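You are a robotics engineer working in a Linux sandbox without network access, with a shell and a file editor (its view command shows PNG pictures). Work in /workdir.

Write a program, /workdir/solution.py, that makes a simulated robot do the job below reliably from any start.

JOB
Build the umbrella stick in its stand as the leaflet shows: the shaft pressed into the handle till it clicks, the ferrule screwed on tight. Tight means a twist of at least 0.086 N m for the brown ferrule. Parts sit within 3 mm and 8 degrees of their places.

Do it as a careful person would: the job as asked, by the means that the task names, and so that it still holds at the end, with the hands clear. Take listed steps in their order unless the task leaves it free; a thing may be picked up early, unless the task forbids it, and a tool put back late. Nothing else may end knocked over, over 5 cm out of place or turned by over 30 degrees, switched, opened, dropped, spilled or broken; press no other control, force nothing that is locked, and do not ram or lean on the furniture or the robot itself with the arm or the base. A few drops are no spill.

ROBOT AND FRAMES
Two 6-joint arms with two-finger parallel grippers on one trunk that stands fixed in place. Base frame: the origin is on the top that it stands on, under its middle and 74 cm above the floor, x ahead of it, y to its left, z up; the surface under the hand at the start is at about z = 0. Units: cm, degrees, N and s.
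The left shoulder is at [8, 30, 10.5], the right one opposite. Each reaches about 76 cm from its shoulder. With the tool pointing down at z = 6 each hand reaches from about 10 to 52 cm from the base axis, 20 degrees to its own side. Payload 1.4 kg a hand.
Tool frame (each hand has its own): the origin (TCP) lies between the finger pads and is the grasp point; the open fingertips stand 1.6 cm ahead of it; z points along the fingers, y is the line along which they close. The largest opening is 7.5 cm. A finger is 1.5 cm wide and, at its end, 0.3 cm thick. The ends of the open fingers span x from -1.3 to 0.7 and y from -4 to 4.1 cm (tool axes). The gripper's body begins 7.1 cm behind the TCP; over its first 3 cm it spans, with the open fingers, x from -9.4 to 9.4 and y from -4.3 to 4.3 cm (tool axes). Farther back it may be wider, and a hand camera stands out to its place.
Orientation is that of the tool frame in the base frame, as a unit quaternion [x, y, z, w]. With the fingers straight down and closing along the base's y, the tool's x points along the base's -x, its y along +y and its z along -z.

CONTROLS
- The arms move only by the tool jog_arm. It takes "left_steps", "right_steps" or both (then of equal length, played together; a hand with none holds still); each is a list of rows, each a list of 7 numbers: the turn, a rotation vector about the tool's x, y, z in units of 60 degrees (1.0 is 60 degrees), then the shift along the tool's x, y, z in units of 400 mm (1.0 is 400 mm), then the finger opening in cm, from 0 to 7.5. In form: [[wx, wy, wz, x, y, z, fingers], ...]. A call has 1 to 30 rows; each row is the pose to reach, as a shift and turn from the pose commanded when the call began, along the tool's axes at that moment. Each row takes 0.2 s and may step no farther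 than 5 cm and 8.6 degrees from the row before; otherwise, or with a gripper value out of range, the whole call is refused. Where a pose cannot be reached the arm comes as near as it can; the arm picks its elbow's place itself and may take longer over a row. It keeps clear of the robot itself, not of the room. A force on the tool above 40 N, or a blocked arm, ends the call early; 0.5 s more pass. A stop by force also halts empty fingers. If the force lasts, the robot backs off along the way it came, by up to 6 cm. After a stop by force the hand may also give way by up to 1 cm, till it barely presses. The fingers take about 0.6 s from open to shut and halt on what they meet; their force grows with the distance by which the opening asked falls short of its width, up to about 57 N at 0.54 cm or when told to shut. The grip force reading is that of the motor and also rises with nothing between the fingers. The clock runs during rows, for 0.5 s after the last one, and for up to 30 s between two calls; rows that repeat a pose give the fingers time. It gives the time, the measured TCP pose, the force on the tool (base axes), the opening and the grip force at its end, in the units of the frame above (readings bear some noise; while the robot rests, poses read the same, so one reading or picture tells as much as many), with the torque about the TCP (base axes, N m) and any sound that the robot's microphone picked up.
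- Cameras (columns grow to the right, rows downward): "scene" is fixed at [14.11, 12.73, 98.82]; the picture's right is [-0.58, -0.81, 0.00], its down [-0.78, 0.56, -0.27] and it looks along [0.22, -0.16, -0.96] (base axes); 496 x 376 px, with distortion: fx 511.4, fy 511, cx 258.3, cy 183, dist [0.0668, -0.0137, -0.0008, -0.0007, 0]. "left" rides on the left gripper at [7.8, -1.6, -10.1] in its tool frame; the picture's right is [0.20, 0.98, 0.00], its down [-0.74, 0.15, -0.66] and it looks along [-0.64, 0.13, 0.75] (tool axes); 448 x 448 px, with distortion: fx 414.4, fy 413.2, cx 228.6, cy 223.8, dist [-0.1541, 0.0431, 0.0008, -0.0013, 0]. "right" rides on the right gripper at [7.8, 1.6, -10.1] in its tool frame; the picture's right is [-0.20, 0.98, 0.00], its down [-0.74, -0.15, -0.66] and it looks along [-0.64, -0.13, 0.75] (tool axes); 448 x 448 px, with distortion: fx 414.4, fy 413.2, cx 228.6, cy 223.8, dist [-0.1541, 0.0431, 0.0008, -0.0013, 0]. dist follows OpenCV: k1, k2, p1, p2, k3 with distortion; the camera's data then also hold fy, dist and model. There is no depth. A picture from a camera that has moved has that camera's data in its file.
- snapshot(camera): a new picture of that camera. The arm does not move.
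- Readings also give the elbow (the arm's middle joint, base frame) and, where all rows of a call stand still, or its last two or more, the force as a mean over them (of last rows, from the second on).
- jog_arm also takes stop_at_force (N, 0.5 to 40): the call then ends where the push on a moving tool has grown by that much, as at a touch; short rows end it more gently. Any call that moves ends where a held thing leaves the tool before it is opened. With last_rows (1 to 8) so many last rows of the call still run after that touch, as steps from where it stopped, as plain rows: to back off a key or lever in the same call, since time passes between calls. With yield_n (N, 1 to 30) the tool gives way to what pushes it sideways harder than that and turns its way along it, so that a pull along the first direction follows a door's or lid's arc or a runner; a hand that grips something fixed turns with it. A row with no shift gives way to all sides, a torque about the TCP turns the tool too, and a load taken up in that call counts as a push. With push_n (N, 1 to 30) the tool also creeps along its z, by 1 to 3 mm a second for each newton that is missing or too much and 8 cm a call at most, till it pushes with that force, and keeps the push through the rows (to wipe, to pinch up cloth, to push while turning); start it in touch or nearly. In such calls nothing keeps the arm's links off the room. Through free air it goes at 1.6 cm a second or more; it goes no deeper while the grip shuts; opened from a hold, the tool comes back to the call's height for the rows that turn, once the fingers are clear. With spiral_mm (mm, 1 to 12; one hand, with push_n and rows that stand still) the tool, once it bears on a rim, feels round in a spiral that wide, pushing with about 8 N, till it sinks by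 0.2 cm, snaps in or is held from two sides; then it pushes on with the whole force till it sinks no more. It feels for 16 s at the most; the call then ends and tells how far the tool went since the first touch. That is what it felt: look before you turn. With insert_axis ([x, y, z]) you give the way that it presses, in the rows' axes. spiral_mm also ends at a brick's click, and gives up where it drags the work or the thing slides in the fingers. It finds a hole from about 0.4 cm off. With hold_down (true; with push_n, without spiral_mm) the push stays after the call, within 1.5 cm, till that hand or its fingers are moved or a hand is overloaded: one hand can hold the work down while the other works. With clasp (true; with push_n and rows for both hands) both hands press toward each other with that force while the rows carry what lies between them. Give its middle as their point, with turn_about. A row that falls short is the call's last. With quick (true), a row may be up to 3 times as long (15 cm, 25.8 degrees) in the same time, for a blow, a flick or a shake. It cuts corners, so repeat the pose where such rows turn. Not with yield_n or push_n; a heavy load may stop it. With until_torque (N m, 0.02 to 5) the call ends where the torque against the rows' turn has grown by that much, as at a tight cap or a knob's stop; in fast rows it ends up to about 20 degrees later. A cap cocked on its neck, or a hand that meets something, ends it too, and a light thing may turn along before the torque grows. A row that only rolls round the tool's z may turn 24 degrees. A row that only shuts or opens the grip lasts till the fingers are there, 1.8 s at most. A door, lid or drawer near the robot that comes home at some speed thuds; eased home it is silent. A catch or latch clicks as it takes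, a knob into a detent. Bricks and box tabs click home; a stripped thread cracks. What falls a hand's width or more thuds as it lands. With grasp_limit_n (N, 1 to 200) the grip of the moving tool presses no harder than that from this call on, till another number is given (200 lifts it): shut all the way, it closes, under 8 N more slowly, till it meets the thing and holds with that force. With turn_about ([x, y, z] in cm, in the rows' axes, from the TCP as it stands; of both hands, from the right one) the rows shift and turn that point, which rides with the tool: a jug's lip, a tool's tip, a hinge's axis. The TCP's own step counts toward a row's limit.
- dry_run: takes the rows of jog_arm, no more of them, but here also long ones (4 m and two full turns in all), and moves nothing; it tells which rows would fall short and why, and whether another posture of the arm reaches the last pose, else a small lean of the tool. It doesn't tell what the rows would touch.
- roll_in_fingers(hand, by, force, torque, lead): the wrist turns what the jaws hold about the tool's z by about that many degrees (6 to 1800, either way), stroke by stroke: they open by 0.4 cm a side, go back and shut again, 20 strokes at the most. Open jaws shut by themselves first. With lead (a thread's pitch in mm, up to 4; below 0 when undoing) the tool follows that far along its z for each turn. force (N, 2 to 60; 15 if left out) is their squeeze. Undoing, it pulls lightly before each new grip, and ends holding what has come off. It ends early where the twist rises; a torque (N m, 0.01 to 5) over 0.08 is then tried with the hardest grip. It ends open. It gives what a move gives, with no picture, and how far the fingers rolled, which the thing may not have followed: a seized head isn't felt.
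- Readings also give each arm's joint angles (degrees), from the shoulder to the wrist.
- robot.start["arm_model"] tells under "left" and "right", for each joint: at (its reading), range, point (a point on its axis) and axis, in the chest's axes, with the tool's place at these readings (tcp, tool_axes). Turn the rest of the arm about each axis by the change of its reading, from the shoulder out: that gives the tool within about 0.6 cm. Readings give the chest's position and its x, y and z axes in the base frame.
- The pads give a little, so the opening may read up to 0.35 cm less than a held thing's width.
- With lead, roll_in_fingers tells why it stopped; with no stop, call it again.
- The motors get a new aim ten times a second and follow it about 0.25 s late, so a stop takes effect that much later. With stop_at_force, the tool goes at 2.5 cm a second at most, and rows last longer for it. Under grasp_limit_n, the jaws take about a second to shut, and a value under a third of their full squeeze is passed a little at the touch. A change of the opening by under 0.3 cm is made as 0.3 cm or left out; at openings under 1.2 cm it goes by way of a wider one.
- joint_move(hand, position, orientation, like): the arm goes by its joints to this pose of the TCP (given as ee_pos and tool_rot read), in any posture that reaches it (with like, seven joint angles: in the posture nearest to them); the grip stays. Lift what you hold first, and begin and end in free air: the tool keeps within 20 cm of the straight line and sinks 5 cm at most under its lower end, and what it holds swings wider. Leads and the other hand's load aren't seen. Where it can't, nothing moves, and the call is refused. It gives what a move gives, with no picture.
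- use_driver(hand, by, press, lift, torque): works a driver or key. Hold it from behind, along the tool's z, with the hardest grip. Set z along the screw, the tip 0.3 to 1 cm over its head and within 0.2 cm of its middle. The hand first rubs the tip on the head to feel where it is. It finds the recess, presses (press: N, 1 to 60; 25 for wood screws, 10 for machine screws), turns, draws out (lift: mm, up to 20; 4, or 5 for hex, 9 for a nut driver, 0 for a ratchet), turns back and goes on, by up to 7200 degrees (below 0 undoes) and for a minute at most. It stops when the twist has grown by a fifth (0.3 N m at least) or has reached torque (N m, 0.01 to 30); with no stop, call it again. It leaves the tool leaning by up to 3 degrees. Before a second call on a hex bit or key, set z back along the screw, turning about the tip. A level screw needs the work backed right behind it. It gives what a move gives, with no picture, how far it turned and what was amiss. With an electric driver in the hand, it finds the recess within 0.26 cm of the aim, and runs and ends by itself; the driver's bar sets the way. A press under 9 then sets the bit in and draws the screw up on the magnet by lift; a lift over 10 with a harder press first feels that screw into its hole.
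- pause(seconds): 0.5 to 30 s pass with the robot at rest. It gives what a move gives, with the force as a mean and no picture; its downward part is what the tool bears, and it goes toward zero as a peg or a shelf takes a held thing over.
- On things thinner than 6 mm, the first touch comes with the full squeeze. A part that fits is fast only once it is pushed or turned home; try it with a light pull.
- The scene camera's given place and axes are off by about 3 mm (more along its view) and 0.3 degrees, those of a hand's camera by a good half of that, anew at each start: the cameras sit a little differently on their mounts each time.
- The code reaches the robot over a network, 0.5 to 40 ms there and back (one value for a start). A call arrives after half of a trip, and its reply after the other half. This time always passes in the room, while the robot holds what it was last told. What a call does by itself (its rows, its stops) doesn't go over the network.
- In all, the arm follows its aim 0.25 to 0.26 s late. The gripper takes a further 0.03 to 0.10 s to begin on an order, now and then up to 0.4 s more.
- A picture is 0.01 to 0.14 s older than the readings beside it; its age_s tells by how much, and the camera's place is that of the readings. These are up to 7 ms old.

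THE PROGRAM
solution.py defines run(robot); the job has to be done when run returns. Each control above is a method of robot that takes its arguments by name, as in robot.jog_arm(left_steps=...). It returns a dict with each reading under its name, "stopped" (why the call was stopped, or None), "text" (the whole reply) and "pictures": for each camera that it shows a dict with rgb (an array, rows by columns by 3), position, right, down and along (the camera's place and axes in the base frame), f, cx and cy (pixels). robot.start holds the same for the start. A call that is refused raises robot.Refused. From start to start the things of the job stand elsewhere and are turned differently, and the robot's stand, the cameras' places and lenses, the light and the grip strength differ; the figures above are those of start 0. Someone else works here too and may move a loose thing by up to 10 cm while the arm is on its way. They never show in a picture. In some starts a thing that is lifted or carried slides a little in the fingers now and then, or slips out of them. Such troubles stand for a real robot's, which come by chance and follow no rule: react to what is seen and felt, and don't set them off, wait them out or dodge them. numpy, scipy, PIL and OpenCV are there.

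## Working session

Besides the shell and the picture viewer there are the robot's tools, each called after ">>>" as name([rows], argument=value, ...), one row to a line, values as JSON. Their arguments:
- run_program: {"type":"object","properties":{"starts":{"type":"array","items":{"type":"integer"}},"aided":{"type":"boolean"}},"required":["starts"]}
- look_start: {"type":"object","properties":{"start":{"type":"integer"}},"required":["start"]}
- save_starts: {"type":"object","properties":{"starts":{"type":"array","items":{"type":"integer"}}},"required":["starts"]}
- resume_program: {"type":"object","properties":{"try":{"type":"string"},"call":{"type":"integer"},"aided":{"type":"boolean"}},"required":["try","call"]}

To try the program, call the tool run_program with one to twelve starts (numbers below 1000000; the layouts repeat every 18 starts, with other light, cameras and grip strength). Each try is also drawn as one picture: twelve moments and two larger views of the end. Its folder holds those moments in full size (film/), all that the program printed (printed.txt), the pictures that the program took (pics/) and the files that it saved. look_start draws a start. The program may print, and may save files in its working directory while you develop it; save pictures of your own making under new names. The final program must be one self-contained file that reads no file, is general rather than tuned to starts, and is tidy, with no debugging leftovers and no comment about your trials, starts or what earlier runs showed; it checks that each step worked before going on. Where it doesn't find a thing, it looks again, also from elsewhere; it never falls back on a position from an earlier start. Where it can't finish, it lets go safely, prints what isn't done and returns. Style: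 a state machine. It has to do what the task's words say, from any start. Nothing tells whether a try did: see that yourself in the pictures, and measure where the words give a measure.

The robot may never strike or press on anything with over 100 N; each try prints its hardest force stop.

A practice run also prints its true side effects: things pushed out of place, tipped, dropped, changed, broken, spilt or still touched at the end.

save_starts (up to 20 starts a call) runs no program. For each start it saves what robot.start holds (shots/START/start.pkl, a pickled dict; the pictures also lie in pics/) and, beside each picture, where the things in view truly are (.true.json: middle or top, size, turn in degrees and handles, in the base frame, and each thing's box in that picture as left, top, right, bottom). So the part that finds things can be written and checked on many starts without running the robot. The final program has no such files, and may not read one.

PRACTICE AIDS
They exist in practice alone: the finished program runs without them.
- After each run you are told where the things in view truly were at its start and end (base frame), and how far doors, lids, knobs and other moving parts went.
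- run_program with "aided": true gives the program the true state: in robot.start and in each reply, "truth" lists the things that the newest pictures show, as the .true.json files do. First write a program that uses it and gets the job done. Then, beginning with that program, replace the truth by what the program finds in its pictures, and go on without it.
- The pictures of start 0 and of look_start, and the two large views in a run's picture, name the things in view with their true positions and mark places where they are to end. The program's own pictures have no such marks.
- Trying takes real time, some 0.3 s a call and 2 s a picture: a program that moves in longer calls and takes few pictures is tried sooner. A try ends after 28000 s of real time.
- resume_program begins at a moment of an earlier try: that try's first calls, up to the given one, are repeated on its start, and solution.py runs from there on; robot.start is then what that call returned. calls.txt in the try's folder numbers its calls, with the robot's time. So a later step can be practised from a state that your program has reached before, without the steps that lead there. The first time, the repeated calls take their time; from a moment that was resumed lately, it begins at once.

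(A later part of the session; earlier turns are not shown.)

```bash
            self.rig.log("enter", attempt, "depth %.2f beside %.2f" % (level - height, beside))  #DBG
            if height < level - 0.35 and beside < 0.45:
                self.joined = True
                return True
            self.rig.slide(self.arm, self.mate(level + 0.55), 0.3, learn=False)
        return False

    def lower(self, level):
        """Leads the part down along its target step by step; where it binds, sets it straight, and stops if that is no help."""
        binds = 0
        while self.height() > level + 0.35 and binds < 3:
            start, upright = self.height(), self.target.place
            goal = max(level, start - 1.8)
            self.rig.slide(self.arm, self.mate(goal), 0.4, learn=False)
            self.rig.log("lowered", "%.2f for %.2f" % (self.height(), goal), carry(inverse(upright), self.foot())[:2])  #DBG
            if self.height() > goal + min(0.6, 0.6 * (start - goal)):
                binds += 1
                self.measure(0.6)
                self.target.place = upright
                self.rig.slide(self.arm, self.mate(self.height() + 0.2), 0.3, learn=False)

    # -- mounting

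    def seat(self):
        """Sets the handle into the stand's socket."""
        self.bring(SOCKET_RIM)
        if not self.enter(SOCKET_RIM, 0.08):
            raise Trouble("it does not go into the socket")
        self.lower(PARTS["handle"].seat - 0.1)
        self.let_go()
        return State.CHECK

    def insert(self):
        """Stands the shaft in the handle's hole."""
        self.bring(HANDLE_TOP)
        if not self.enter(HANDLE_TOP, 0.05):
            raise Trouble("it does not go into the handle")
        self.lower(PARTS["shaft"].seat + 0.1)
        self.rig.set_grip(self.arm, 3.0)
        self.arm.load = None
        return State.PRESS

    def press(self):
        """Takes the shaft higher up with the hand nearly upright, and presses it straight down till it clicks."""
        rig, arm, base = self.rig, self.arm, self.target.place[:3, 3]
        azimuth = heading(base - arm.chain.base)
        tools = [pose(base + UP * z - leaning(azimuth, lean) @ (0, 0, 0.3), leaning(azimuth, lean))
                 for z, lean in ((12.3, 55), (14.8, 40), (14.8, 28), (14.0, 15))]
        for tool in tools[:-1]:
            rig.slide(arm, tool, 1.0)
        rig.heard = ""
        for strongest in (24, 30, 36):
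            rig.slide(arm, tools[-1], 1.0)
            rig.settle(arm, tools[-1], within=(0.12, 0.3, 1.0, 3.0), tries=5)
            rig.squeeze(arm, 200)
            if arm.opening < 0.4:
                raise Trouble("it does not stand in the handle")
            q, top = arm.q, arm.tool[2, 3]
            per_newton = -deg(arm.chain.twists(arm.links, base + 5 * UP)[2]) / 100 / STIFFNESS
            for force in np.linspace(6, strongest, 6):
                aim = q + arm.rest + per_newton * force
                rig.send(arm, [(arm.aim + aim) / 2, aim, aim])
                rig.log("press", force, (top - arm.tool[2, 3]).round(2), arm.force)  #DBG
                if rig.clicked() or arm.tool[2, 3] < top - 1.0:
                    break
            rig.send(arm, np.linspace(arm.aim, arm.q + arm.rest, 5)[1:])
            rig.set_grip(arm, 3.0)
            if rig.clicked():
                break
        else:
            self.doubts.append("the shaft gave no click")
        for tool in tools[-2:0:-1]:
            rig.slide(arm, tool, 1.0)
        self.let_go(2.2)
        return State.CHECK

    def thread(self):
        """Puts a part over the shaft's tip and leads it down as far as the hand can follow."""
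        part = PARTS[self.name]
        self.bring(SHAFT_TIP)
        if not self.enter(SHAFT_TIP, 0.05 if part.seat > SHAFT_STEP else 0.07):
            raise Trouble("it does not go over the tip")
        if self.name == "ferrule":
            self.rig.set_grip(self.arm, 3.2)
            self.arm.load = None
            return State.SCREW
        if part.seat < SHAFT_STEP:
            self.lower(SHAFT_STEP + 0.6)
        if part.seat > SHAFT_STEP or self.enter(SHAFT_STEP, 0.04, 4):
            self.lower(max(part.seat + 0.8, SHAFT_TIP - 9.6 - part.grip))
        self.let_go()
        return State.CHECK

    def swing_round(self, azimuth, speed, sink=0.0):
        """Swings the hand about the stick's axis, to an azimuth that counts from the line to its shoulder."""
        arm, centre = self.arm, carry(self.target.place, UP * (PARTS["ferrule"].seat + 0.1 - sink))
        radial = heading(centre - arm.chain.base)
        now = wrap(azimuth_of(arm.tool) - radial)
        path = [arm.chain.motors(pose(centre) @ hold_on("ferrule", radial + a, 40), 0)
                for a in np.linspace(now, azimuth, int(abs(azimuth - now) / 5) + 2)[1:]]
        if any(q is None for q in path):
            raise Trouble("the hand cannot swing round the stick")
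        self.rig.follow(arm, path, speed, learn=False)
        return arm.torque[2] + np.cross(arm.tool[:3, 3] - centre, arm.force)[2] / 100

    def stroke(self, squeeze):
        """Turns the ferrule on by a quarter, unless it slips in the fingers. Returns the mean torque that was read."""
        self.swing_round(45, 3.2)
        self.rig.squeeze(self.arm, squeeze)
        if self.arm.opening < 1.0:
            raise Trouble("it is not on the tip")
        torques = [self.swing_round(azimuth, 2.5) for azimuth in (10, -10, -30, -45)]
        self.rig.snapshot(self.arm)  #DBG
        self.rig.log("stroke", squeeze, np.array(torques), np.mean(torques).round(3), STATES[-1][1][self.arm.hand][4], _truth(self.rig, "ferrule"), _truth(self.rig, "shaft"))  #DBG
        self.rig.set_grip(self.arm, 3.2)
        return np.mean(torques)

    def screw(self):
        """Screws the ferrule on. The fingers are the torque limiter, and the twist is what they bear beyond free running."""
        rig, arm = self.rig, self.arm
        self.bench.park(rig.other(arm))
        self.swing_round(0, 1.0)
        free = np.mean([self.stroke(8) for _ in range(12)])
        squeeze, twists = 36, [0.0]
        while min(twists[-2:]) < TIGHT + TWIST_MARGIN and len(twists) < 24:
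            twists.append(self.stroke(squeeze) - free)
            if 0.05 < min(twists[-2:]) and twists[-1] < TIGHT + TWIST_MARGIN:
                squeeze = min(squeeze + 6, 66)
        print(f"Ferrule: twist {np.mean(twists[-2:]):.2f} N m.")
        rig.log("twists", np.array(twists))  #DBG
        if np.mean(twists[-2:]) < TIGHT:
            self.doubts.append("the ferrule did not come tight")
        self.swing_round(-8, 3.2)
        rig.squeeze(arm, 12)
        self.swing_round(4, 0.8, 0.3)
        rig.snapshot(arm), rig.log("turned back", _truth(rig, "ferrule"), _truth(rig, "shaft"))  #DBG
        self.let_go()
        return State.CHECK

    # -- checking and recovering

    def spot_on_stand(self, views):
        """The part where pictures show it on the stand's axis, or None."""
        seat, options = PARTS[self.name].seat, []
        highest = {"handle": SOCKET_RIM, "shaft": HANDLE_TOP}.get(self.name, SHAFT_TIP)
        for level in np.arange(seat, highest + 0.3, 0.9):
            thing = Thing(self.name, self.target.place @ pose(UP * level))
            score = locate(views, thing, (0.3, 0.3, 0.35 if level == seat else 0.5), [self.target])[0]
            options.append((score * (1.0 if level == seat else 0.7), thing))
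        self.rig.log("on stand", np.array([o[0] for o in options]), _record("check", views, [options[0][1], self.target]), _truth(self.rig, self.name), _truth(self.rig, "handle"))  #DBG
        score, thing = max(options, key=lambda option: option[0])
        return thing if score > 0.27 else None

    def check(self):
        """Looks whether the part has reached its seat; one that hangs higher up is taken off and put on again."""
        rig, bench, seat = self.rig, self.bench, PARTS[self.name].seat
        point = carry(self.target.place, UP * seat + SHAPES[self.name].middle)
        views = [rig.snapshot(arm) for arm in rig.arms]
        thing, bench.views, bench.tried = self.spot_on_stand(views), [], []
        if thing is None or carry(inverse(self.target.place), thing.place[:3, 3])[2] > seat + 0.5:
            if bench.look(point, 24, 35) + bench.look(point, 24, 35):
                thing = self.spot_on_stand(bench.views)
        self.joined = False
        if thing is None:
            raise Trouble("it is not on the stand")
        if carry(inverse(self.target.place), thing.place[:3, 3])[2] > seat + 0.5:
            bench.note(self.name, thing)
            self.troubles[self.name] += 1
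            return State.PICK if self.troubles[self.name] <= PATIENCE else State.FINISH
        self.todo.remove(self.name)
        rig.obstacles["stick"] = [p for thing in self.mounted() for p in footprint(thing)]
        return State.NEXT

    def recover(self):
        """Gets the hand free after a trouble, and chooses how to go on."""
        arm = self.arm
        if self.name is None:
            return State.WAKE
        if arm.load is not None:
            self.check_hold()
        if arm.load is None or self.joined:
            self.let_go()
            return State.CHECK if self.joined else State.FIND
        if self.rig.straight(arm, moved(arm.tool, 2 * UP)) is not None:
            self.rig.slide(arm, moved(arm.tool, 2 * UP), 0.5)
        again = self.direct and (self.troubles[self.name] % 2 or self.name in ("shaft", *DISCS))
        return MOUNTING.get(self.name, State.THREAD) if again else State.SET_ASIDE

    def finish(self):
        """Lets go of whatever is held, takes the hands away, and says what is not done."""
        steps = [self.let_go if self.joined else self.put_down] * (self.arm.load is not None)
        steps += [functools.partial(self.rig.set_grip, self.arm, OPEN)] * (self.arm.grip < 1)
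        for step in steps + [functools.partial(self.bench.park, arm) for arm in self.rig.arms]:
            try:
                step()
            except (Trouble, ArithmeticError, LookupError, ValueError) as trouble:
                print(f"Clearing the hands: {trouble}.")
        undone = [f"the {name} is not on the stick" for name in self.todo] + self.doubts
        print(f"Not done: {'; '.join(undone)}." if undone else "The umbrella stick is built.")


def run(robot):
    # DBG-BEGIN
    try:
        if RESUME:
            job, state = _resume(robot, RESUME)
            return job.work(state)
        return Job(robot).work()
    finally:
        _dump(robot)
    # DBG-END
    Job(robot).work()
E
python3 - <<'E'
exec(open('/workdir/dev/ed.py').read())
sub('c_motion.py','''        self.force = np.array(reply[self.hand + "_force"], float)
''','''        self.force, self.torque = (np.array(reply[self.hand + key], float) for key in ("_force", "_torque"))
''')
sub('c_motion.py','''[opening] * 3, **options)
''','''[opening] * 3, **options)

    def squeeze(self, arm, newtons):
        self.set_grip(arm, 0.0, grasp_limit_n=newtons)
        self.set_grip(arm, 0.0)

    def clicked(self):
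        return "snap" in self.heard or "click" in self.heard
''')
sub('g_bench.py','        self.things.clear()\n','        self.things.clear()\n')
sub('y_debug.py','''    return [(t["centre"], t["tilt"], t["yaw"]) for t in getattr(rig, "truth", None) or [] if t["name"] == full]''','''    return "".join("<%.1f %.1f %.1f t%d y%d>" % (*t["centre"], t["tilt"], t["yaw"]) for t in getattr(rig, "truth", None) or [] if t["name"] == full)''')
sub('y_debug.py','''    if extra or reply["stopped"]:''','''    if extra and extra != ["taken"] or reply["stopped"]:''')
sub('y_debug.py','''[(t.name, t.place.copy(), t.holder.hand if t.holder else None) for t in things]))''','''[(t.name, t.place.copy(), t.holder.hand if t.holder else None) for t in things], [None if t.shape is SHAPES[t.name] else t.shape.lofts for t in things]))''')
sub('y_debug.py','''            else: job.target = Thing(n, np.array(p))''','''            else: job.target = job.built().at(np.array(p))''')
sub('y_debug.py','''    rig.robot, bench.views, bench.scenes = None, [], []
''','''    rig.robot, bench.views, bench.scenes = None, [], []
    Shape.__reduce__ = lambda s: (Shape, tuple(s.lofts))
''')
sub('/workdir/dev/fits.py',"label,vs,ts=X['fits'][i];out=[]","label,vs,ts,*sh=X['fits'][i];out=[];sh=sh[0] if sh else [None]*9")
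sub('/workdir/dev/fits.py',"[Thing(n,p.copy(),ARMS.get(h)) for n,p,h in ts]","[Thing(n,p.copy(),ARMS.get(h),l and Shape(*l)) for (n,p,h),l in zip(ts,sh)]")
E
sed -i 's/g,room=P.grasp(b.things\[k\])/g=P.grasp(b.things[k]);room=0/; s/g2,room=P.grasp/g2=P.grasp/' dev/plan_test.py; python3 dev/build.py; python3 dev/plan_test.py | sed 's#/0.0##g'
```

```text
0 1s han:l38 sha:r57 cup:l38 spr:l38 run:r38 sle:l38 not:r38 was:r38 ros:r38 cap:l38 fer:l38
1 1s han:r38 sha:r57 cup:l38 spr:l38 run:r38 sle:l38 not:r38 was:l38 ros:r38 cap:l38 fer:r38
2 1s han:r38 sha:r57 cup:l38 spr:l38 run:l38 sle:r38 not:r38 was:l38 ros:r38 cap:l38 fer:r38
3 1s han:l38 sha:r57 cup:l38 spr:r38 run:r38 sle:r38 not:l38 was:l38 ros:r38 cap:l38 fer:l38
4 1s han:r38 sha:l57 cup:l38 spr:r38 run:r38 sle:l38 not:r38 was:l38 ros:l38 cap:l38 fer:r38
5 2s han:l38 sha:r57 cup:r38 spr:l32 run:r38 sle:l38 not:r38 was:l38 ros:r38 cap:l38 fer:r38
6 1s han:l38 sha:r57 cup:l38 spr:r38 run:r38 sle:l38 not:l38 was:l38 ros:r38 cap:l38 fer:r38
7 1s HANDLE:aside0.0 sha:r57 cup:r38 spr:r38 run:r38 sle:r38 not:r38 was:l38 ros:r38 cap:l38 fer:r38
8 1s han:l38 sha:r57 cup:l38 spr:r38 run:l38 sle:r38 not:l38 was:l38 ros:r38 cap:l38 fer:r38
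9 1s han:r38 sha:r57 cup:l38 spr:l38 run:l38 sle:l38 not:r38 was:l38 ros:r38 cap:l38 fer:l38
10 1s han:l38 sha:r57 cup:l38 spr:r38 run:r38 sle:l38 not:r38 was:l38 ros:r38 cap:l38 fer:r38
11 1s han:r38 sha:r57 cup:r38 spr:r38 run:r44 sle:r38 not:l38 was:l38 ros:r38 cap:l38 fer:r38
12 1s han:l38 sha:r57 cup:r38 spr:r38 run:l38 sle:r38 not:r38 was:r38 ros:r38 cap:l38 fer:r38
13 1s han:l38 sha:r57 cup:l38 spr:l38 RUNNER:aside0.0 sle:r38 not:l38 was:r38 ros:r38 cap:l38 fer:r38
14 1s han:l38 sha:r57 cup:l38 spr:l38 run:r38 sle:r38 NOTCH:aside0.0 was:l38 ros:r38 cap:l38 fer:l38
15 1s han:l38 sha:r57 cup:r38 spr:r38 run:l38 sle:l38 not:r38 was:l38 ros:r38 cap:l38 fer:r38
16 1s han:l38 sha:r57 cup:l38 spr:l38 run:r44 sle:l38 not:r38 was:r38 ros:r38 cap:l38 fer:l38
17 1s han:r38 sha:r57 cup:r38 spr:r38 run:l38 sle:l38 not:l38 was:r38 ros:r38 cap:l38 fer:l38
```

```bash
cd /workdir; ls; wc -l src/*.py solution.py
```

```text
dev
pics
runs
shots
solution.py
src
start0
v
   240 src/a_base.py
   119 src/b_shapes.py
   345 src/c_motion.py
   121 src/d_calib.py
   130 src/e_fit.py
   202 src/f_find.py
   322 src/g_bench.py
   163 src/h_plan.py
   515 src/i_job.py
    60 src/y_debug.py
  2217 solution.py
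  4434 total
```

```bash
cd /workdir; cat src/a_base.py src/b_shapes.py src/c_motion.py
```

```text
"""Builds the umbrella stick in its stand.

Lengths are in cm and angles in degrees. A pose is a 4 x 4 matrix; a part's own frame lies in the
middle of its foot, with z up its axis.
"""
import collections
import enum
import functools
import itertools
import time, pickle  #DBG

import cv2
import numpy as np
from scipy.spatial.transform import Rotation

rad, deg = np.radians, np.degrees
norm = np.linalg.norm
UP = np.array([0.0, 0.0, 1.0])


class Trouble(Exception):
    """A step did not work; the state machine decides what to try next."""


# ---------------------------------------------------------------------------------- geometry

def unit(v):
    v = np.asarray(v, float)
    return v / np.maximum(norm(v, axis=-1, keepdims=True), 1e-12)


def spin(axis, angle):
    """Rotation matrices about the x (0), y (1) or z (2) axis."""
    angle = rad(np.asarray(angle, float))
    i, j = (axis + 1) % 3, (axis + 2) % 3
    m = np.zeros(angle.shape + (3, 3))
    m[..., axis, axis] = 1
    m[..., i, i] = m[..., j, j] = np.cos(angle)
    m[..., j, i] = np.sin(angle)
    m[..., i, j] = -m[..., j, i]
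    return m


def turn(vector):
    return cv2.Rodrigues(rad(np.asarray(vector, float)))[0]


def turn_of(matrix):
    return deg(Rotation.from_matrix(matrix).as_rotvec())


def angle_between(a, b):
    return deg(np.arctan2(norm(np.cross(a, b)), np.dot(a, b)))


def swing(a, b):
    """The shortest rotation that takes direction a to direction b."""
    axis = np.cross(a, b)
    if norm(axis) < 1e-9:
        axis = np.cross(a, [0.6, 0.8, 0.0])
    return turn(unit(axis) * angle_between(a, b))


def heading(v):
    return deg(np.arctan2(v[1], v[0]))


def wrap(angle, period=360.0):
    return (angle + period / 2) % period - period / 2


def pose(position=(0, 0, 0), rotation=np.eye(3)):
    m = np.eye(4)
    m[:3, :3], m[:3, 3] = rotation, position
    return m


def inverse(m):
    return pose(-m[:3, :3].T @ m[:3, 3], m[:3, :3].T)


def carry(m, points):
    return np.asarray(points, float) @ m[:3, :3].T + m[:3, 3]


def moved(m, shift=(0, 0, 0), rotation=np.eye(3), about=None):
    """The pose after a turn about a point (its own origin by default) and a shift, in base axes."""
    about = m[:3, 3] if about is None else about
    return pose(about + rotation @ (m[:3, 3] - about) + shift, rotation @ m[:3, :3])


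def blend(a, b, share):
    return moved(a, (b[:3, 3] - a[:3, 3]) * share, turn(turn_of(b[:3, :3] @ a[:3, :3].T) * share))


def leaning(azimuth, lean):
    """Tool axes with the fingers leaning from straight down toward an azimuth, closing level."""
    return spin(2, azimuth) @ spin(1, 180 - lean)


# -------------------------------------------------------------------------------- kinematics

SHOULDER, UPPER_ARM, FOREARM, WRIST, HAND = 2.0, 26.4, (-6.0, 0.0, 24.5), 7.4, (4.4, 0.0, 16.62)
FLEX = np.array([0.0, 0.045, 0.09, 0.3, 1.1, 0.0])      # degrees per N m of the arm's own weight
PLAY = np.array([0.16, 0.05, 0.04, 0.055, 0.08, 0.1])   # between motor and link, either way


class Chain:
    """One arm's joints; the motors' angles differ from the links' by offsets and by flex."""

    def __init__(self, hand, start):
        model = start["arm_model"][hand]
        self.side = 1 if hand == "right" else -1
        self.base = np.round(np.add(start["chest position"], [*model["point"][0][:2], 0]), 1)
        self.low, self.high = np.delete(np.array(model["range"]), 2, 0).T
        self.offset, self.footing = np.zeros(6), np.eye(3)

    def frames(self, q):
        """Tool poses, joint pivots and joint axes for link angles (..., 6)."""
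        q, s = np.asarray(q, float), self.side
        r1 = self.footing @ spin(2, s * q[..., 0])
        r2 = r1 @ spin(1, q[..., 1])
        r3 = r2 @ spin(1, q[..., 2])
        r4 = r3 @ spin(1, q[..., 3])
        r6 = r4 @ spin(0, s * (q[..., 4] - 90)) @ spin(2, s * q[..., 5])
        p2 = self.base + r1[..., 0] * SHOULDER
        p3 = p2 + r2[..., 2] * UPPER_ARM
        p4 = p3 + r3 @ FOREARM
        p5 = p4 + r4[..., 2] * WRIST
        tool = np.zeros(q.shape[:-1] + (4, 4))
        tool[..., :3, :3], tool[..., :3, 3], tool[..., 3, 3] = r6, p5 + r6 @ HAND, 1
        pivots = np.stack([self.base + 0 * p2, p2, p3, p4, p5, p5], -2)
        axes = np.stack([s * r1[..., 2], r1[..., 1], r1[..., 1], r1[..., 1], s * r4[..., 0], s * r6[..., 2]], -2)
        return tool, pivots, axes

    def twists(self, q, point):
        """Shift of a point of the hand, and the hand's turn, per degree of each joint (6 x 6)."""
        _, pivots, axes = self.frames(q)
        return np.vstack([rad(np.cross(axes, point - pivots)).T, axes.T])

    def solve(self, tool):
        """Link angles for a tool pose, or None if it is too far away."""
        w = (tool[:3, 3] - tool[:3, :3] @ HAND - self.base) @ self.footing
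        m = spin(2, -heading(w)) @ self.footing.T @ tool[:3, :3]
        pitch = wrap(deg(np.arctan2(m[0, 2], m[2, 2])) - 130) + 130
        x = np.hypot(w[0], w[1]) - SHOULDER - WRIST * np.sin(rad(pitch))
        z = w[2] - WRIST * np.cos(rad(pitch))
        length = norm(FOREARM)
        cosine = (x * x + z * z - UPPER_ARM ** 2 - length ** 2) / (2 * UPPER_ARM * length)
        if abs(cosine) > 1:
            return None
        bend = np.arccos(cosine)
        q2 = deg(np.arctan2(x, z) - np.arctan2(length * np.sin(bend), UPPER_ARM + length * cosine))
        q3 = deg(bend - np.arctan2(FOREARM[0], FOREARM[2]))
        q5 = 90 - self.side * deg(np.arcsin(np.clip(m[1, 2], -1, 1)))
        return np.array([self.side * heading(w), q2, q3, pitch - q2 - q3, q5, self.side * heading(m[1, 1::-1])])

    def sag(self, q):
        tool, p, axes = self.frames(q)
        weights = np.array([0.0, 1.3, 1.0, 0.45, 0.4, 0.6]) * 0.0981
        centres = np.array([p[0], (p[1] + p[2]) / 2, (p[2] + p[3]) / 2, 0.4 * p[3] + 0.6 * p[4], p[4],
                            p[4] + 7 * tool[:3, 2]])
        levers = np.array([weights[j:] @ (centres[j:] - p[j]) for j in range(6)])
        return FLEX * np.sum(axes * np.cross(levers, -UP), 1)

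    def links(self, motors):
        return motors + self.offset + self.sag(motors)

    def tool(self, motors):
        return self.frames(self.links(motors))[0]

    def motors(self, tool, margin=2.0):
        """Motor angles for a true tool pose, or None if it is out of reach."""
        q = self.solve(tool)
        if q is None:
            return None
        q = q - self.offset - self.sag(q - self.offset)
        return q if self.room(q) >= margin else None

    def room(self, q):
        """How far the joints are from their limits and the elbow from being straight."""
        return min((q - self.low).min(), (self.high - q).min(), q[2] - 12)


# ----------------------------------------------------------------------------------- cameras

class View:
    """A picture with its lens and the pose of its camera."""

    def __init__(self, picture):
        self.rgb = np.ascontiguousarray(picture["rgb"], np.uint8)
        self.height, self.width = self.rgb.shape[:2]
        self.focal = np.array([picture["f"], picture.get("fy", picture["f"])])
        self.centre = np.array([picture["cx"], picture["cy"]]) - 0.5
        self.lens = np.array(picture.get("dist", np.zeros(5)), float)
        axes = np.array([picture["right"], picture["down"], picture["along"]]).T
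        self.pose = pose(picture["position"], Rotation.from_matrix(axes).as_matrix())
        self.arm, self.tools, self.openings = None, {}, {}
        self.tint = np.zeros(3)

    def correct(self, change):
        """Shifts and turns the camera, and with it the hand that it rides on."""
        before, self.pose = self.pose, moved(self.pose, change[:3], turn(change[3:]))
        if self.arm:
            self.tools[self.arm.hand] = self.pose @ inverse(before) @ self.tools[self.arm.hand]

    @property
    def eye(self):
        return self.pose[:3, 3]

    def project(self, points):
        p = (np.asarray(points, float) - self.eye) @ self.pose[:3, :3]
        depth = np.maximum(p[..., 2], 0.01)
        x, y = np.clip(p[..., 0] / depth, -1.2, 1.2), np.clip(p[..., 1] / depth, -1.2, 1.2)
        k1, k2, p1, p2, k3 = self.lens
        r = x * x + y * y
        gain = 1 + r * (k1 + r * (k2 + r * k3))
        bent = [x * gain + 2 * p1 * x * y + p2 * (r + 2 * x * x), y * gain + p1 * (r + 2 * y * y) + 2 * p2 * x * y]
        return np.stack(bent, -1) * self.focal + self.centre

    def rays(self, pixels):
        """Unit directions of pixels in the camera's own axes."""
        matrix = np.array([[self.focal[0], 0, self.centre[0]], [0, self.focal[1], self.centre[1]], [0, 0, 1]])
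        flat = cv2.undistortPoints(np.asarray(pixels, float).reshape(-1, 1, 2), matrix, self.lens)[:, 0]
        return unit(np.c_[flat, np.ones(len(flat))])

    def on_level(self, pixels, z):
        rays = self.rays(pixels) @ self.pose[:3, :3].T
        return self.eye + rays * ((z - self.eye[2]) / np.minimum(rays[:, 2], -1e-3))[:, None]

    def inside(self, pixels, border=3):
        return np.all((pixels >= border) & (pixels <= np.array([self.width, self.height]) - 1 - border), -1)


def sample(image, pixels):
    """Bilinear values of an image at pixels (..., 2)."""
    flat = np.asarray(pixels, np.float32).reshape(-1, 2)
    grid = np.resize(flat, (len(flat) // 1024 + 1, 1024, 2)) if len(flat) else np.zeros((1, 1024, 2), np.float32)
    values = cv2.remap(image, grid, None, cv2.INTER_LINEAR, borderMode=cv2.BORDER_REPLICATE)
    return values.reshape((-1,) + image.shape[2:])[:len(flat)].reshape(np.shape(pixels)[:-1] + image.shape[2:])


# ------------------------------------------------------------------------------------ shapes

def circle(radius, z, corners=32):
    angles = np.arange(corners) * 2 * np.pi / corners
    return np.c_[radius * np.cos(angles), radius * np.sin(angles), np.full(corners, z)]


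def oblong(half_x, half_y, z, rounding=0.0, corners=4):
    """A level rectangle with rounded corners."""
    per = corners // 4
    angles = rad(np.repeat([0, 90, 180, 270], per) + np.tile(np.linspace(0, 90, per) if per > 1 else 45, 4))
    signs = np.repeat([(1, 1), (-1, 1), (-1, -1), (1, -1)], per, 0)
    flat = signs * (half_x - rounding, half_y - rounding) + rounding * np.c_[np.cos(angles), np.sin(angles)]
    return np.c_[flat, np.full(corners, z)]


def lathe(*profile, corners=32):
    """A round solid; its profile of (radius, height) runs outward, up and inward again."""
    return np.array([circle(radius, z, corners) for radius, z in profile])


def block(half_x, half_y, bottom, top):
    return np.array([oblong(0, 0, bottom), oblong(half_x, half_y, bottom), oblong(half_x, half_y, top), oblong(0, 0, top)])


def blocked(eye, points, quads):
    """Which points lie hidden from the eye behind one of some flat four-sided faces."""
    corners, sights = quads - eye, points - eye
    normals = np.cross(corners[:, 2] - corners[:, 0], corners[:, 3] - corners[:, 1])
    heights = np.sum(normals * corners.mean(1), 1)
    front = heights < -1e-9
    corners, normals, heights = corners[front], normals[front], heights[front]
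    hit = sights @ normals.T * (1 - 0.06 / norm(sights, axis=1, keepdims=True)) < heights
    for k in range(4):
        hit &= sights @ np.cross(corners[:, k - 1], corners[:, k]).T <= 1e-9
    return hit.any(1)


class Shape:
    """A surface made of lofts; a loft is a closed run of rings (rings, corners, 3)."""

    def __init__(self, *lofts):
        self.lofts, quads, edges = lofts, [], []
        for a in lofts:
            b, d = np.roll(a, -1, 1), np.roll(a, -1, 0)
            c = np.roll(b, -1, 0)
            normals = unit(np.cross(c - a, d - b))
            quads.append(np.stack([a, b, c, d], 2).reshape(-1, 4, 3))
            edges.append(np.stack([a, b, normals, np.roll(normals, 1, 0)], 2).reshape(-1, 4, 3))
            edges.append(np.stack([a, d, normals, np.roll(normals, 1, 1)], 2).reshape(-1, 4, 3))
        quads, edges = np.concatenate(quads), np.concatenate(edges)
        self.quads = quads[norm(np.cross(quads[:, 2] - quads[:, 0], quads[:, 3] - quads[:, 1]), axis=1) > 1e-6]
        self.edges = edges[(norm(edges[:, 1] - edges[:, 0], axis=1) > 1e-6) & (norm(edges[:, 2:], axis=2).min(1) > 0.5)]
        self.points = self.quads.reshape(-1, 3)
        self.height = self.points[:, 2].max()
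        self.radius = norm(self.points[:, :2], axis=1).max()
        self.middle = UP * self.height / 2
        size = max(self.radius, 0.6)
        self.balls = np.array([(0, 0, z, size) for z in np.linspace(0, self.height, int(self.height / size) + 3)[1:-1]])

    def outline(self, eye, spacing):
        """Points on the rims and creases that show from an eye, their tangents, and their outward directions."""
        a, b, one, two = self.edges.transpose(1, 0, 2)
        facing = np.sum(one * (eye - a), 1) > 0, np.sum(two * (eye - a), 1) > 0
        rim = facing[0] != facing[1]
        chosen = np.flatnonzero(rim | facing[0] & (np.sum(one * two, 1) < 0.77))
        lengths = norm(np.cross((b - a)[chosen], unit(eye - a[chosen])), axis=1)
        ends = np.cumsum(lengths)
        marks = np.linspace(0, ends[-1], int(np.clip(ends[-1] / spacing, 24, 500)), endpoint=False) + 1e-4
        k = np.searchsorted(ends, marks)
        share, k = ((ends[k] - marks) / lengths[k])[:, None], chosen[k]
        points, outward = a[k] + share * (b - a)[k], unit(one[k] + two[k])
        seen = ~blocked(eye, points + 0.02 * outward, self.quads)
        return points[seen], unit(b - a)[k][seen], outward[seen], rim[k][seen]

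    def skin(self, eye, count):
        """Points spread over the surface that shows from an eye."""
        q, random = self.quads, np.random.default_rng(0)
        areas = np.maximum(np.sum(np.cross(q[:, 2] - q[:, 0], q[:, 3] - q[:, 1]) * unit(eye - q[:, 0]), 1), 0)
        q = q[np.searchsorted(np.cumsum(areas), (np.arange(count) + 0.5) / count * areas.sum())]
        u, v = random.random((2, count, 1))
        points = (1 - v) * (q[:, 0] + u * (q[:, 1] - q[:, 0])) + v * (q[:, 3] + u * (q[:, 2] - q[:, 3]))
        return points[~blocked(eye, points, self.quads)]


@functools.lru_cache(None)
def finger_quads(opening, margin):
    """The faces of a gripper's fingers and body in its tool frame, a little too large."""
    rings = [oblong((front - back) / 2 + margin, thick / 2 + margin, z) + [(front + back) / 2, (opening + thick) / 2, 0]
             for z, back, front, thick in ((-7.2, -9.4, 0.9, 2.6), (-5.5, -9.0, 0.9, 2.5), (-3.9, -5.6, 0.8, 1.85),
                                           (0.1, -1.8, 0.7, 0.55), (1.6 + margin, -0.45, 0.7, 0.3))]
    finger = np.array([rings[0].mean(0) + 0 * rings[0], *rings, rings[-1].mean(0) + 0 * rings[0]])
    other = (finger * [1, -1, 1])[:, ::-1]
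    return Shape(finger, other, block(5.2, 4.4, -10, -6.9) - [4.3, 0, 0], block(3, 3, -20, -10) - [4.4, 0, 0]).quads


SHAPES = {
    "stand": Shape(block(4.2, 5.0, 0, 0.8),
                   np.array([oblong(h, h, z) for h, z in ((2.34, 0.8), (2.34, 3.25), (1.73, 3.25), (1.55, 2.95), (1.55, 0.8))])),
< truncated lines 342-431 >
...ning=None, load=True):
        """Centres (n, m, 3) and radii (m) of balls that cover the arm; the finger balls come first."""
        motors = np.atleast_2d(motors)
        tools, p, _ = self.chain.frames(motors + self.chain.links(motors[0]) - motors[0])
        finger = FINGER_BALLS + [0, (self.opening if opening is None else opening) / 2, 0, 0]
        local = [finger, finger * [1, -1, 1, 1], BODY_BALLS, CAMERA_BALLS * [1, self.chain.side, 1, 1]]
        if load and self.load is not None:
            covering = self.load.shape.balls
            local.append(np.c_[carry(self.load.place, covering[:, :3]), covering[:, 3]])
        local = np.vstack(local)
        centres = local[:, :3] @ tools[:, :3, :3].transpose(0, 2, 1) + tools[:, None, :3, 3]
        links = [p[:, j] + share * (p[:, j + 1] - p[:, j]) for j in (1, 2) for share in (0.25, 0.5, 0.75, 1.0)]
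        return np.concatenate([centres, np.stack(links, 1)], 1), np.r_[local[:, 3], 4.5, 4.5, 4.5, 6, 4.5, 4.5, 4.5, 4.5]


def prism(place, half=(0.0, 0.0), radius=0.0, top=0.0):
    """An upright obstacle: a rectangle with rounded corners that reaches up to a height."""
    return [place[0, 3], place[1, 3], *unit(place[:2, 0] + 1e-9), *half, radius, top]


def prism_distance(points, prisms):
    """Distances (..., k) of points from upright obstacles; below zero inside."""
    x, y, c, s, half_x, half_y, radius, top = np.asarray(prisms, float).T
    dx, dy = points[..., :1] - x, points[..., 1:2] - y
    u, v = abs(c * dx + s * dy) - half_x, abs(c * dy - s * dx) - half_y
    side = np.hypot(np.maximum(u, 0), np.maximum(v, 0)) + np.minimum(np.maximum(u, v), 0) - radius
    over = points[..., 2:] - top
    return np.hypot(np.maximum(side, 0), np.maximum(over, 0)) + np.minimum(np.maximum(side, over), 0)


class Rig:
    """Both arms, moved through a room whose obstacles are known."""

    def __init__(self, robot):
        self.robot = robot
        self.left, self.right = self.arms = [Arm(hand, robot.start) for hand in ("left", "right")]
        self.obstacles = {"robot": [prism(pose(), radius=6, top=8), prism(pose(), radius=3, top=100)]
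                          + [prism(pose(arm.chain.base), radius=5.0, top=15) for arm in self.arms]
                          + [prism(pose(arm.chain.base), (3.8, 10), top=0.6) for arm in self.arms]}
        self.wall, self.scene_error = None, np.eye(4)
        self.heard, self.tints = "", {}
        self.random = np.random.default_rng(0)

    def other(self, arm):
        return self.right if arm is self.left else self.left

    # -- talking to the robot

    def take(self, reply):
        for arm in self.arms:
            arm.read(reply)
        self.heard += " ".join(line for line in reply["text"].splitlines() if "sound" in line or "heard" in line)
        self.note(reply)  #DBG
        return reply

    def send(self, arm, aims, grips=None, **options):
        """Plays a list of motor aims, one row each."""
        grips = [arm.grip] * len(aims) if grips is None else grips
        rows = []
        for before, aim, grip in zip([arm.aim, *aims], aims, grips):
            a, b = arm.chain.frames([before, aim])[0]
            pieces = int(max(norm(b[:3, 3] - a[:3, 3]) / 4.7, norm(turn_of(b[:3, :3] @ a[:3, :3].T)) / 8.2)) + 1
            rows += [(between, grip) for between in np.linspace(before, aim, pieces + 1)[1:]]
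        aims, grips = zip(*rows)
        for first in range(0, len(aims), 30):
            part = slice(first, first + 30)
            try:
                reply = self.robot.jog_arm(**{arm.hand + "_steps": arm.rows(aims[part], grips[part])}, **options)
            except self.robot.Refused as refusal:
                raise Trouble(f"a move was refused: {refusal}")
            self.take(reply)
            arm.aim, arm.grip = np.array(aims[part][-1]), grips[part][-1]
            AIMS[self.calls] = arm.hand, arm.aim.copy(), options  #DBG
            if reply["stopped"] or "out of reach" in reply["text"]:
                self.regain(arm)
                raise Trouble(f"a move ended early: {reply['stopped'] or 'out of reach'}")

    def regain(self, arm):
        """After a move that ended early, makes the aim known again by setting it to where the arm is."""
        arm.aim = arm.q.copy()
        tool = arm.nominal.frames(arm.aim)[0]
        try:
            self.take(self.robot.joint_move(hand=arm.hand, position=tool[:3, 3].tolist(),
                                            orientation=Rotation.from_matrix(tool[:3, :3]).as_quat().tolist()))
        except self.robot.Refused:
            pass

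    def snapshot(self, arm=None):
        camera = arm.hand if arm else "scene"
        reply = self.robot.snapshot(camera=camera)
        self.truth = reply.get("truth")  #DBG
        picture = reply["pictures"][camera]
        view = View(picture)
        view.arm, view.tint = arm, self.tints.get(camera, view.tint)
        view.tools = {a.hand: a.tool for a in self.arms}
        view.openings = {a.hand: a.opening for a in self.arms}
        if arm:
            view.motors, view.slack = arm.q.copy(), arm.slack.copy()
            view.pose = arm.tool @ arm.mount
        else:
            view.pose = self.scene_error @ view.pose
        self.keep(view, picture)  #DBG
        return view

    # -- moving against friction

    def follow(self, arm, path, speed=2.0, learn=True, **options):
        """Runs along a path of motor angles at `speed` cm a row, with the aim ahead by each joint's friction."""
        path = np.vstack([arm.q, path])
        dense = np.vstack([np.linspace(a, b, int(abs(b - a).max()) + 2) for a, b in zip(path, path[1:])])
        changes = np.diff(arm.chain.frames(dense)[0], axis=0)
        steps = np.max([norm(changes[:, :3, 3], axis=1), 0.55 * deg(norm(changes[:, :3, :3], axis=(1, 2))) / np.sqrt(2),
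                        0.5 * norm(np.diff(dense, axis=0), axis=1)], 0)
        length = np.r_[0, np.cumsum(steps)]
        count = int(length[-1] / speed) + 3
        pace = np.minimum(np.minimum(np.arange(count), np.arange(count)[::-1] * 0.7) + 0.6, 2.0)
        while length[-1] * pace.max() / pace.sum() > speed * 1.1:
            pace = np.insert(pace, pace.argmax(), pace.max())
        marks = np.r_[0, np.cumsum(pace)] / pace.sum() * length[-1]
        points = np.array([np.interp(marks, length, joint) for joint in dense.T]).T
        drift, aims, furthest = np.zeros(6), [], points[0]
        for point in points[1:]:
            drift = np.where(abs(point - furthest) > 0.12, np.sign(point - furthest), drift)
            furthest = np.where((point - furthest) * drift > 0, point, furthest)
            aims.append(point + np.select([drift < 0, drift > 0], arm.lag, arm.rest))
        self.send(arm, aims + aims[-1:], **options)
        if learn:
            for j in np.flatnonzero(abs(points[-1] - points[max(-6, -len(points))]) > 1.0):
                way = int(drift[j] > 0)
                trailing = np.clip((arm.aim[j] - arm.q[j]) * drift[j], -0.3, 2.0) * drift[j]
                arm.lag[way, j] += 0.25 * (trailing - arm.lag[way, j])

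    def straight(self, arm, goal, start=None):
        """Motor angles along the straight line to a tool pose, or None if some lie out of reach."""
        start = arm.chain.tool(arm.q) if start is None else start
        count = int(max(norm(goal[:3, 3] - start[:3, 3]), norm(turn_of(goal[:3, :3] @ start[:3, :3].T)) / 5)) + 1
        path = [arm.chain.motors(blend(start, goal, (k + 1) / count), 0.3) for k in range(count)]
        return None if any(q is None for q in path) else np.array(path)

    def slide(self, arm, goal, speed=0.8, **options):
        path = self.straight(arm, goal)
        if path is None:
            raise Trouble("a straight move is out of reach")
        self.follow(arm, path, speed, **options)

    def nudge(self, arm, change):
        """Moves resting joints by fractions of a degree: a short pulse of the aim breaks them loose."""
        way, joints = (change > 0).astype(int), np.arange(6)
        size, before, slack = np.minimum(abs(change), 0.6), arm.q, arm.slack
        kick = np.sign(change) * (arm.pulse[way, joints] + 1.3 * size)
        landing = before + arm.rest + change
        self.send(arm, [np.where(size > 0, landing + kick - np.sign(change) * size, landing), landing])
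        gone = (arm.q - before) * np.sign(change)
        arm.slack = np.where(abs(arm.q - before) > 0.15, -0.3 * PLAY * np.sign(arm.q - before), slack)
        NUDGES.append((arm.hand, before, change, kick, arm.rest, arm.q - before))  #DBG
        adjust = np.select([gone < 0.35 * abs(change), gone > 1.5 * abs(change) + 0.05], [0.14, -0.2], 0.0)
        arm.pulse[way, joints] = np.clip(arm.pulse[way, joints] + adjust * (size > 0), 0.4 * BREAKAWAY, 1.8 * BREAKAWAY)

    def settle(self, arm, goal, point=(0, 0, 0), within=(0.1, 0.1, 1.5, 2.0), course=UP, tries=12):
        """Nudges the tool until a point of it lies as at the goal pose. Returns the miss in tolerances.

        `within` allows a miss beside a course, in height, in tilt and in heading.
        """
        gauge = np.diag(1 / np.repeat(within, (2, 1, 2, 1)))
        gauge[:2, 2] = -course[:2] / course[2] / within[0]
        ease = np.array([0.12, 0.2, 0.25, 0.5, 0.6, 0.7])
        for attempt in range(tries + 1):
            tool = arm.tool
            miss = gauge @ np.r_[carry(goal, point) - carry(tool, point), turn_of(goal[:3, :3] @ tool[:3, :3].T)]
            worst = max(norm(miss[:2]), abs(miss[2]), norm(miss[3:5]), abs(miss[5]))
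            if worst <= 1 or attempt == tries:
                self.log("settle", attempt, worst.round(1)) if worst > 1 or attempt > 7 else None  #DBG
                return worst
            system = gauge @ arm.chain.twists(arm.links, carry(tool, point))
            change = np.zeros(6)
            for count in range(1, 7):
                options = []
                for joints in map(list, itertools.combinations(range(6), count)):
                    a = system[:, joints]
                    step = np.linalg.solve(a.T @ a + np.diag(0.01 / ease[joints] ** 2), a.T @ miss)
                    options.append((norm(miss - a @ step) + 0.1 * norm(step / ease[joints]), joints, step))
                cost, joints, step = min(options, key=lambda option: option[0])
                if norm(miss - system[:, joints] @ step) < 0.7 or count == 6:
                    change[joints] = step
                    break
            if abs(change).max() > 1.2:
                self.follow(arm, [arm.q + change], 0.5)
            else:
                self.nudge(arm, change)

    def set_grip(self, arm, opening, **options):
        self.send(arm, [arm.q + arm.rest] * 3, [opening] * 3, **options)

    def squeeze(self, arm, newtons):
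        self.set_grip(arm, 0.0, grasp_limit_n=newtons)
        self.set_grip(arm, 0.0)

    def clicked(self):
        return "snap" in self.heard or "click" in self.heard

    # -- keeping clear

    def gaps(self, arm, motors, skip=(), opening=None, load=True, partner=None):
        """For each set of motor angles: the arm's smallest gap to anything else, and its height over the table."""
        centres, radii = arm.balls(motors, opening, load)
        prisms = [p for name, group in self.obstacles.items() if name not in skip for p in group]
        reach = prism_distance(centres, prisms)
        reach[:, -8:, 2:4] = np.inf
        gaps = reach.min(-1)
        if self.wall is not None:
            frame, half_width = self.wall
            local = carry(inverse(frame), centres)
            gaps = np.minimum(gaps, np.maximum(local[..., 2], abs(local[..., 0]) - half_width))
        other = self.other(arm)
        theirs, their_radii = other.balls(other.q if partner is None else partner)
        squares = (centres ** 2).sum(-1)[..., None] + (theirs[0] ** 2).sum(-1) - 2 * centres @ theirs[0].T
        between = np.sqrt(np.maximum(squares, 0)) - radii[:, None] - their_radii
        wrist = arm.chain.frames(np.atleast_2d(motors))[1]
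        unfolded = norm(wrist[:, 4] - wrist[:, 1], axis=1) - 17.5
        return (np.min([(gaps - radii).min(1), between.min((1, 2)) - 0.7, unfolded], 0),
                (centres[..., 2] - radii).min(1))

    def clearance(self, arm, motors, floor=0.0, **options):
        gaps, heights = self.gaps(arm, motors, **options)
        return min(gaps.min(), heights.min() - floor)

    def route(self, arm, goal, margin=2.0):
        """A path of motor angles to the goal that keeps clear of everything, or None."""
        ends = np.array(self.gaps(arm, [arm.q, goal]))[..., None]

        def free(a, b):
            line = np.linspace(a, b, int(abs(b - a).max() / 1.5) + 2)
            away = np.array([abs(line - end).max(1) for end in (arm.q, goal)])
            need = np.minimum([[margin], [TRAVEL_FLOOR + margin]], (ends - 0.3 + [[[0.08]], [[0.15]]] * away).min(1))
            return np.all(np.array(self.gaps(arm, line)) >= need)

        if free(arm.q, goal):
            return [goal]
        low, high = arm.chain.low + 3, arm.chain.high - 3
        trees = [[[arm.q]], [[goal]]]
        for attempt in range(400):
            mine, theirs = trees[attempt % 2], trees[1 - attempt % 2]
            branch = mine[0 if attempt < 40 else self.random.integers(len(mine))]
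            share = self.random.uniform(0, 0.6)
            point = branch[-1] + share * (theirs[0][0] - branch[-1])
            point += self.random.normal(size=6) * [10, 14, 14, 14, 4, 4] * self.random.uniform(0.4, 1.4) + [0, -10, 3, -3, 0, 0]
            point = np.clip(point, low, high)
            if not free(branch[-1], point):
                continue
            mine.append(branch + [point])
            for end in sorted(theirs, key=lambda b: abs(b[-1] - point).max())[:3]:
                if free(point, end[-1]):
                    path = mine[-1] + end[::-1] if attempt % 2 == 0 else end + mine[-1][::-1]
                    for _ in range(3):
                        for k in range(1, len(path) - 1):
                            nearer = 0.65 * path[k] + 0.175 * (path[k - 1] + path[k + 1])
                            if free(path[k - 1], nearer) and free(nearer, path[k + 1]):
                                path[k] = nearer
                    return path[1:]
        return None

    def travel(self, arm, goal):
        """Goes through free air to a set of motor angles; if the robot refuses one way, takes a wider one."""
        for margin in (2.0, 3.5, 5.0):
            path = None if goal is None else self.route(arm, goal, margin) or self.route(arm, goal, 1.0)
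            if path is None:
                break
            try:
                return self.follow(arm, path, 3.2) if abs(goal - arm.q).max() > 1 else None
            except Trouble as trouble:
                self.log("TRAVEL", trouble, np.array(path))  #DBG
                if "reach" not in str(trouble):
                    raise
        raise Trouble("there is no free way for the arm")
```

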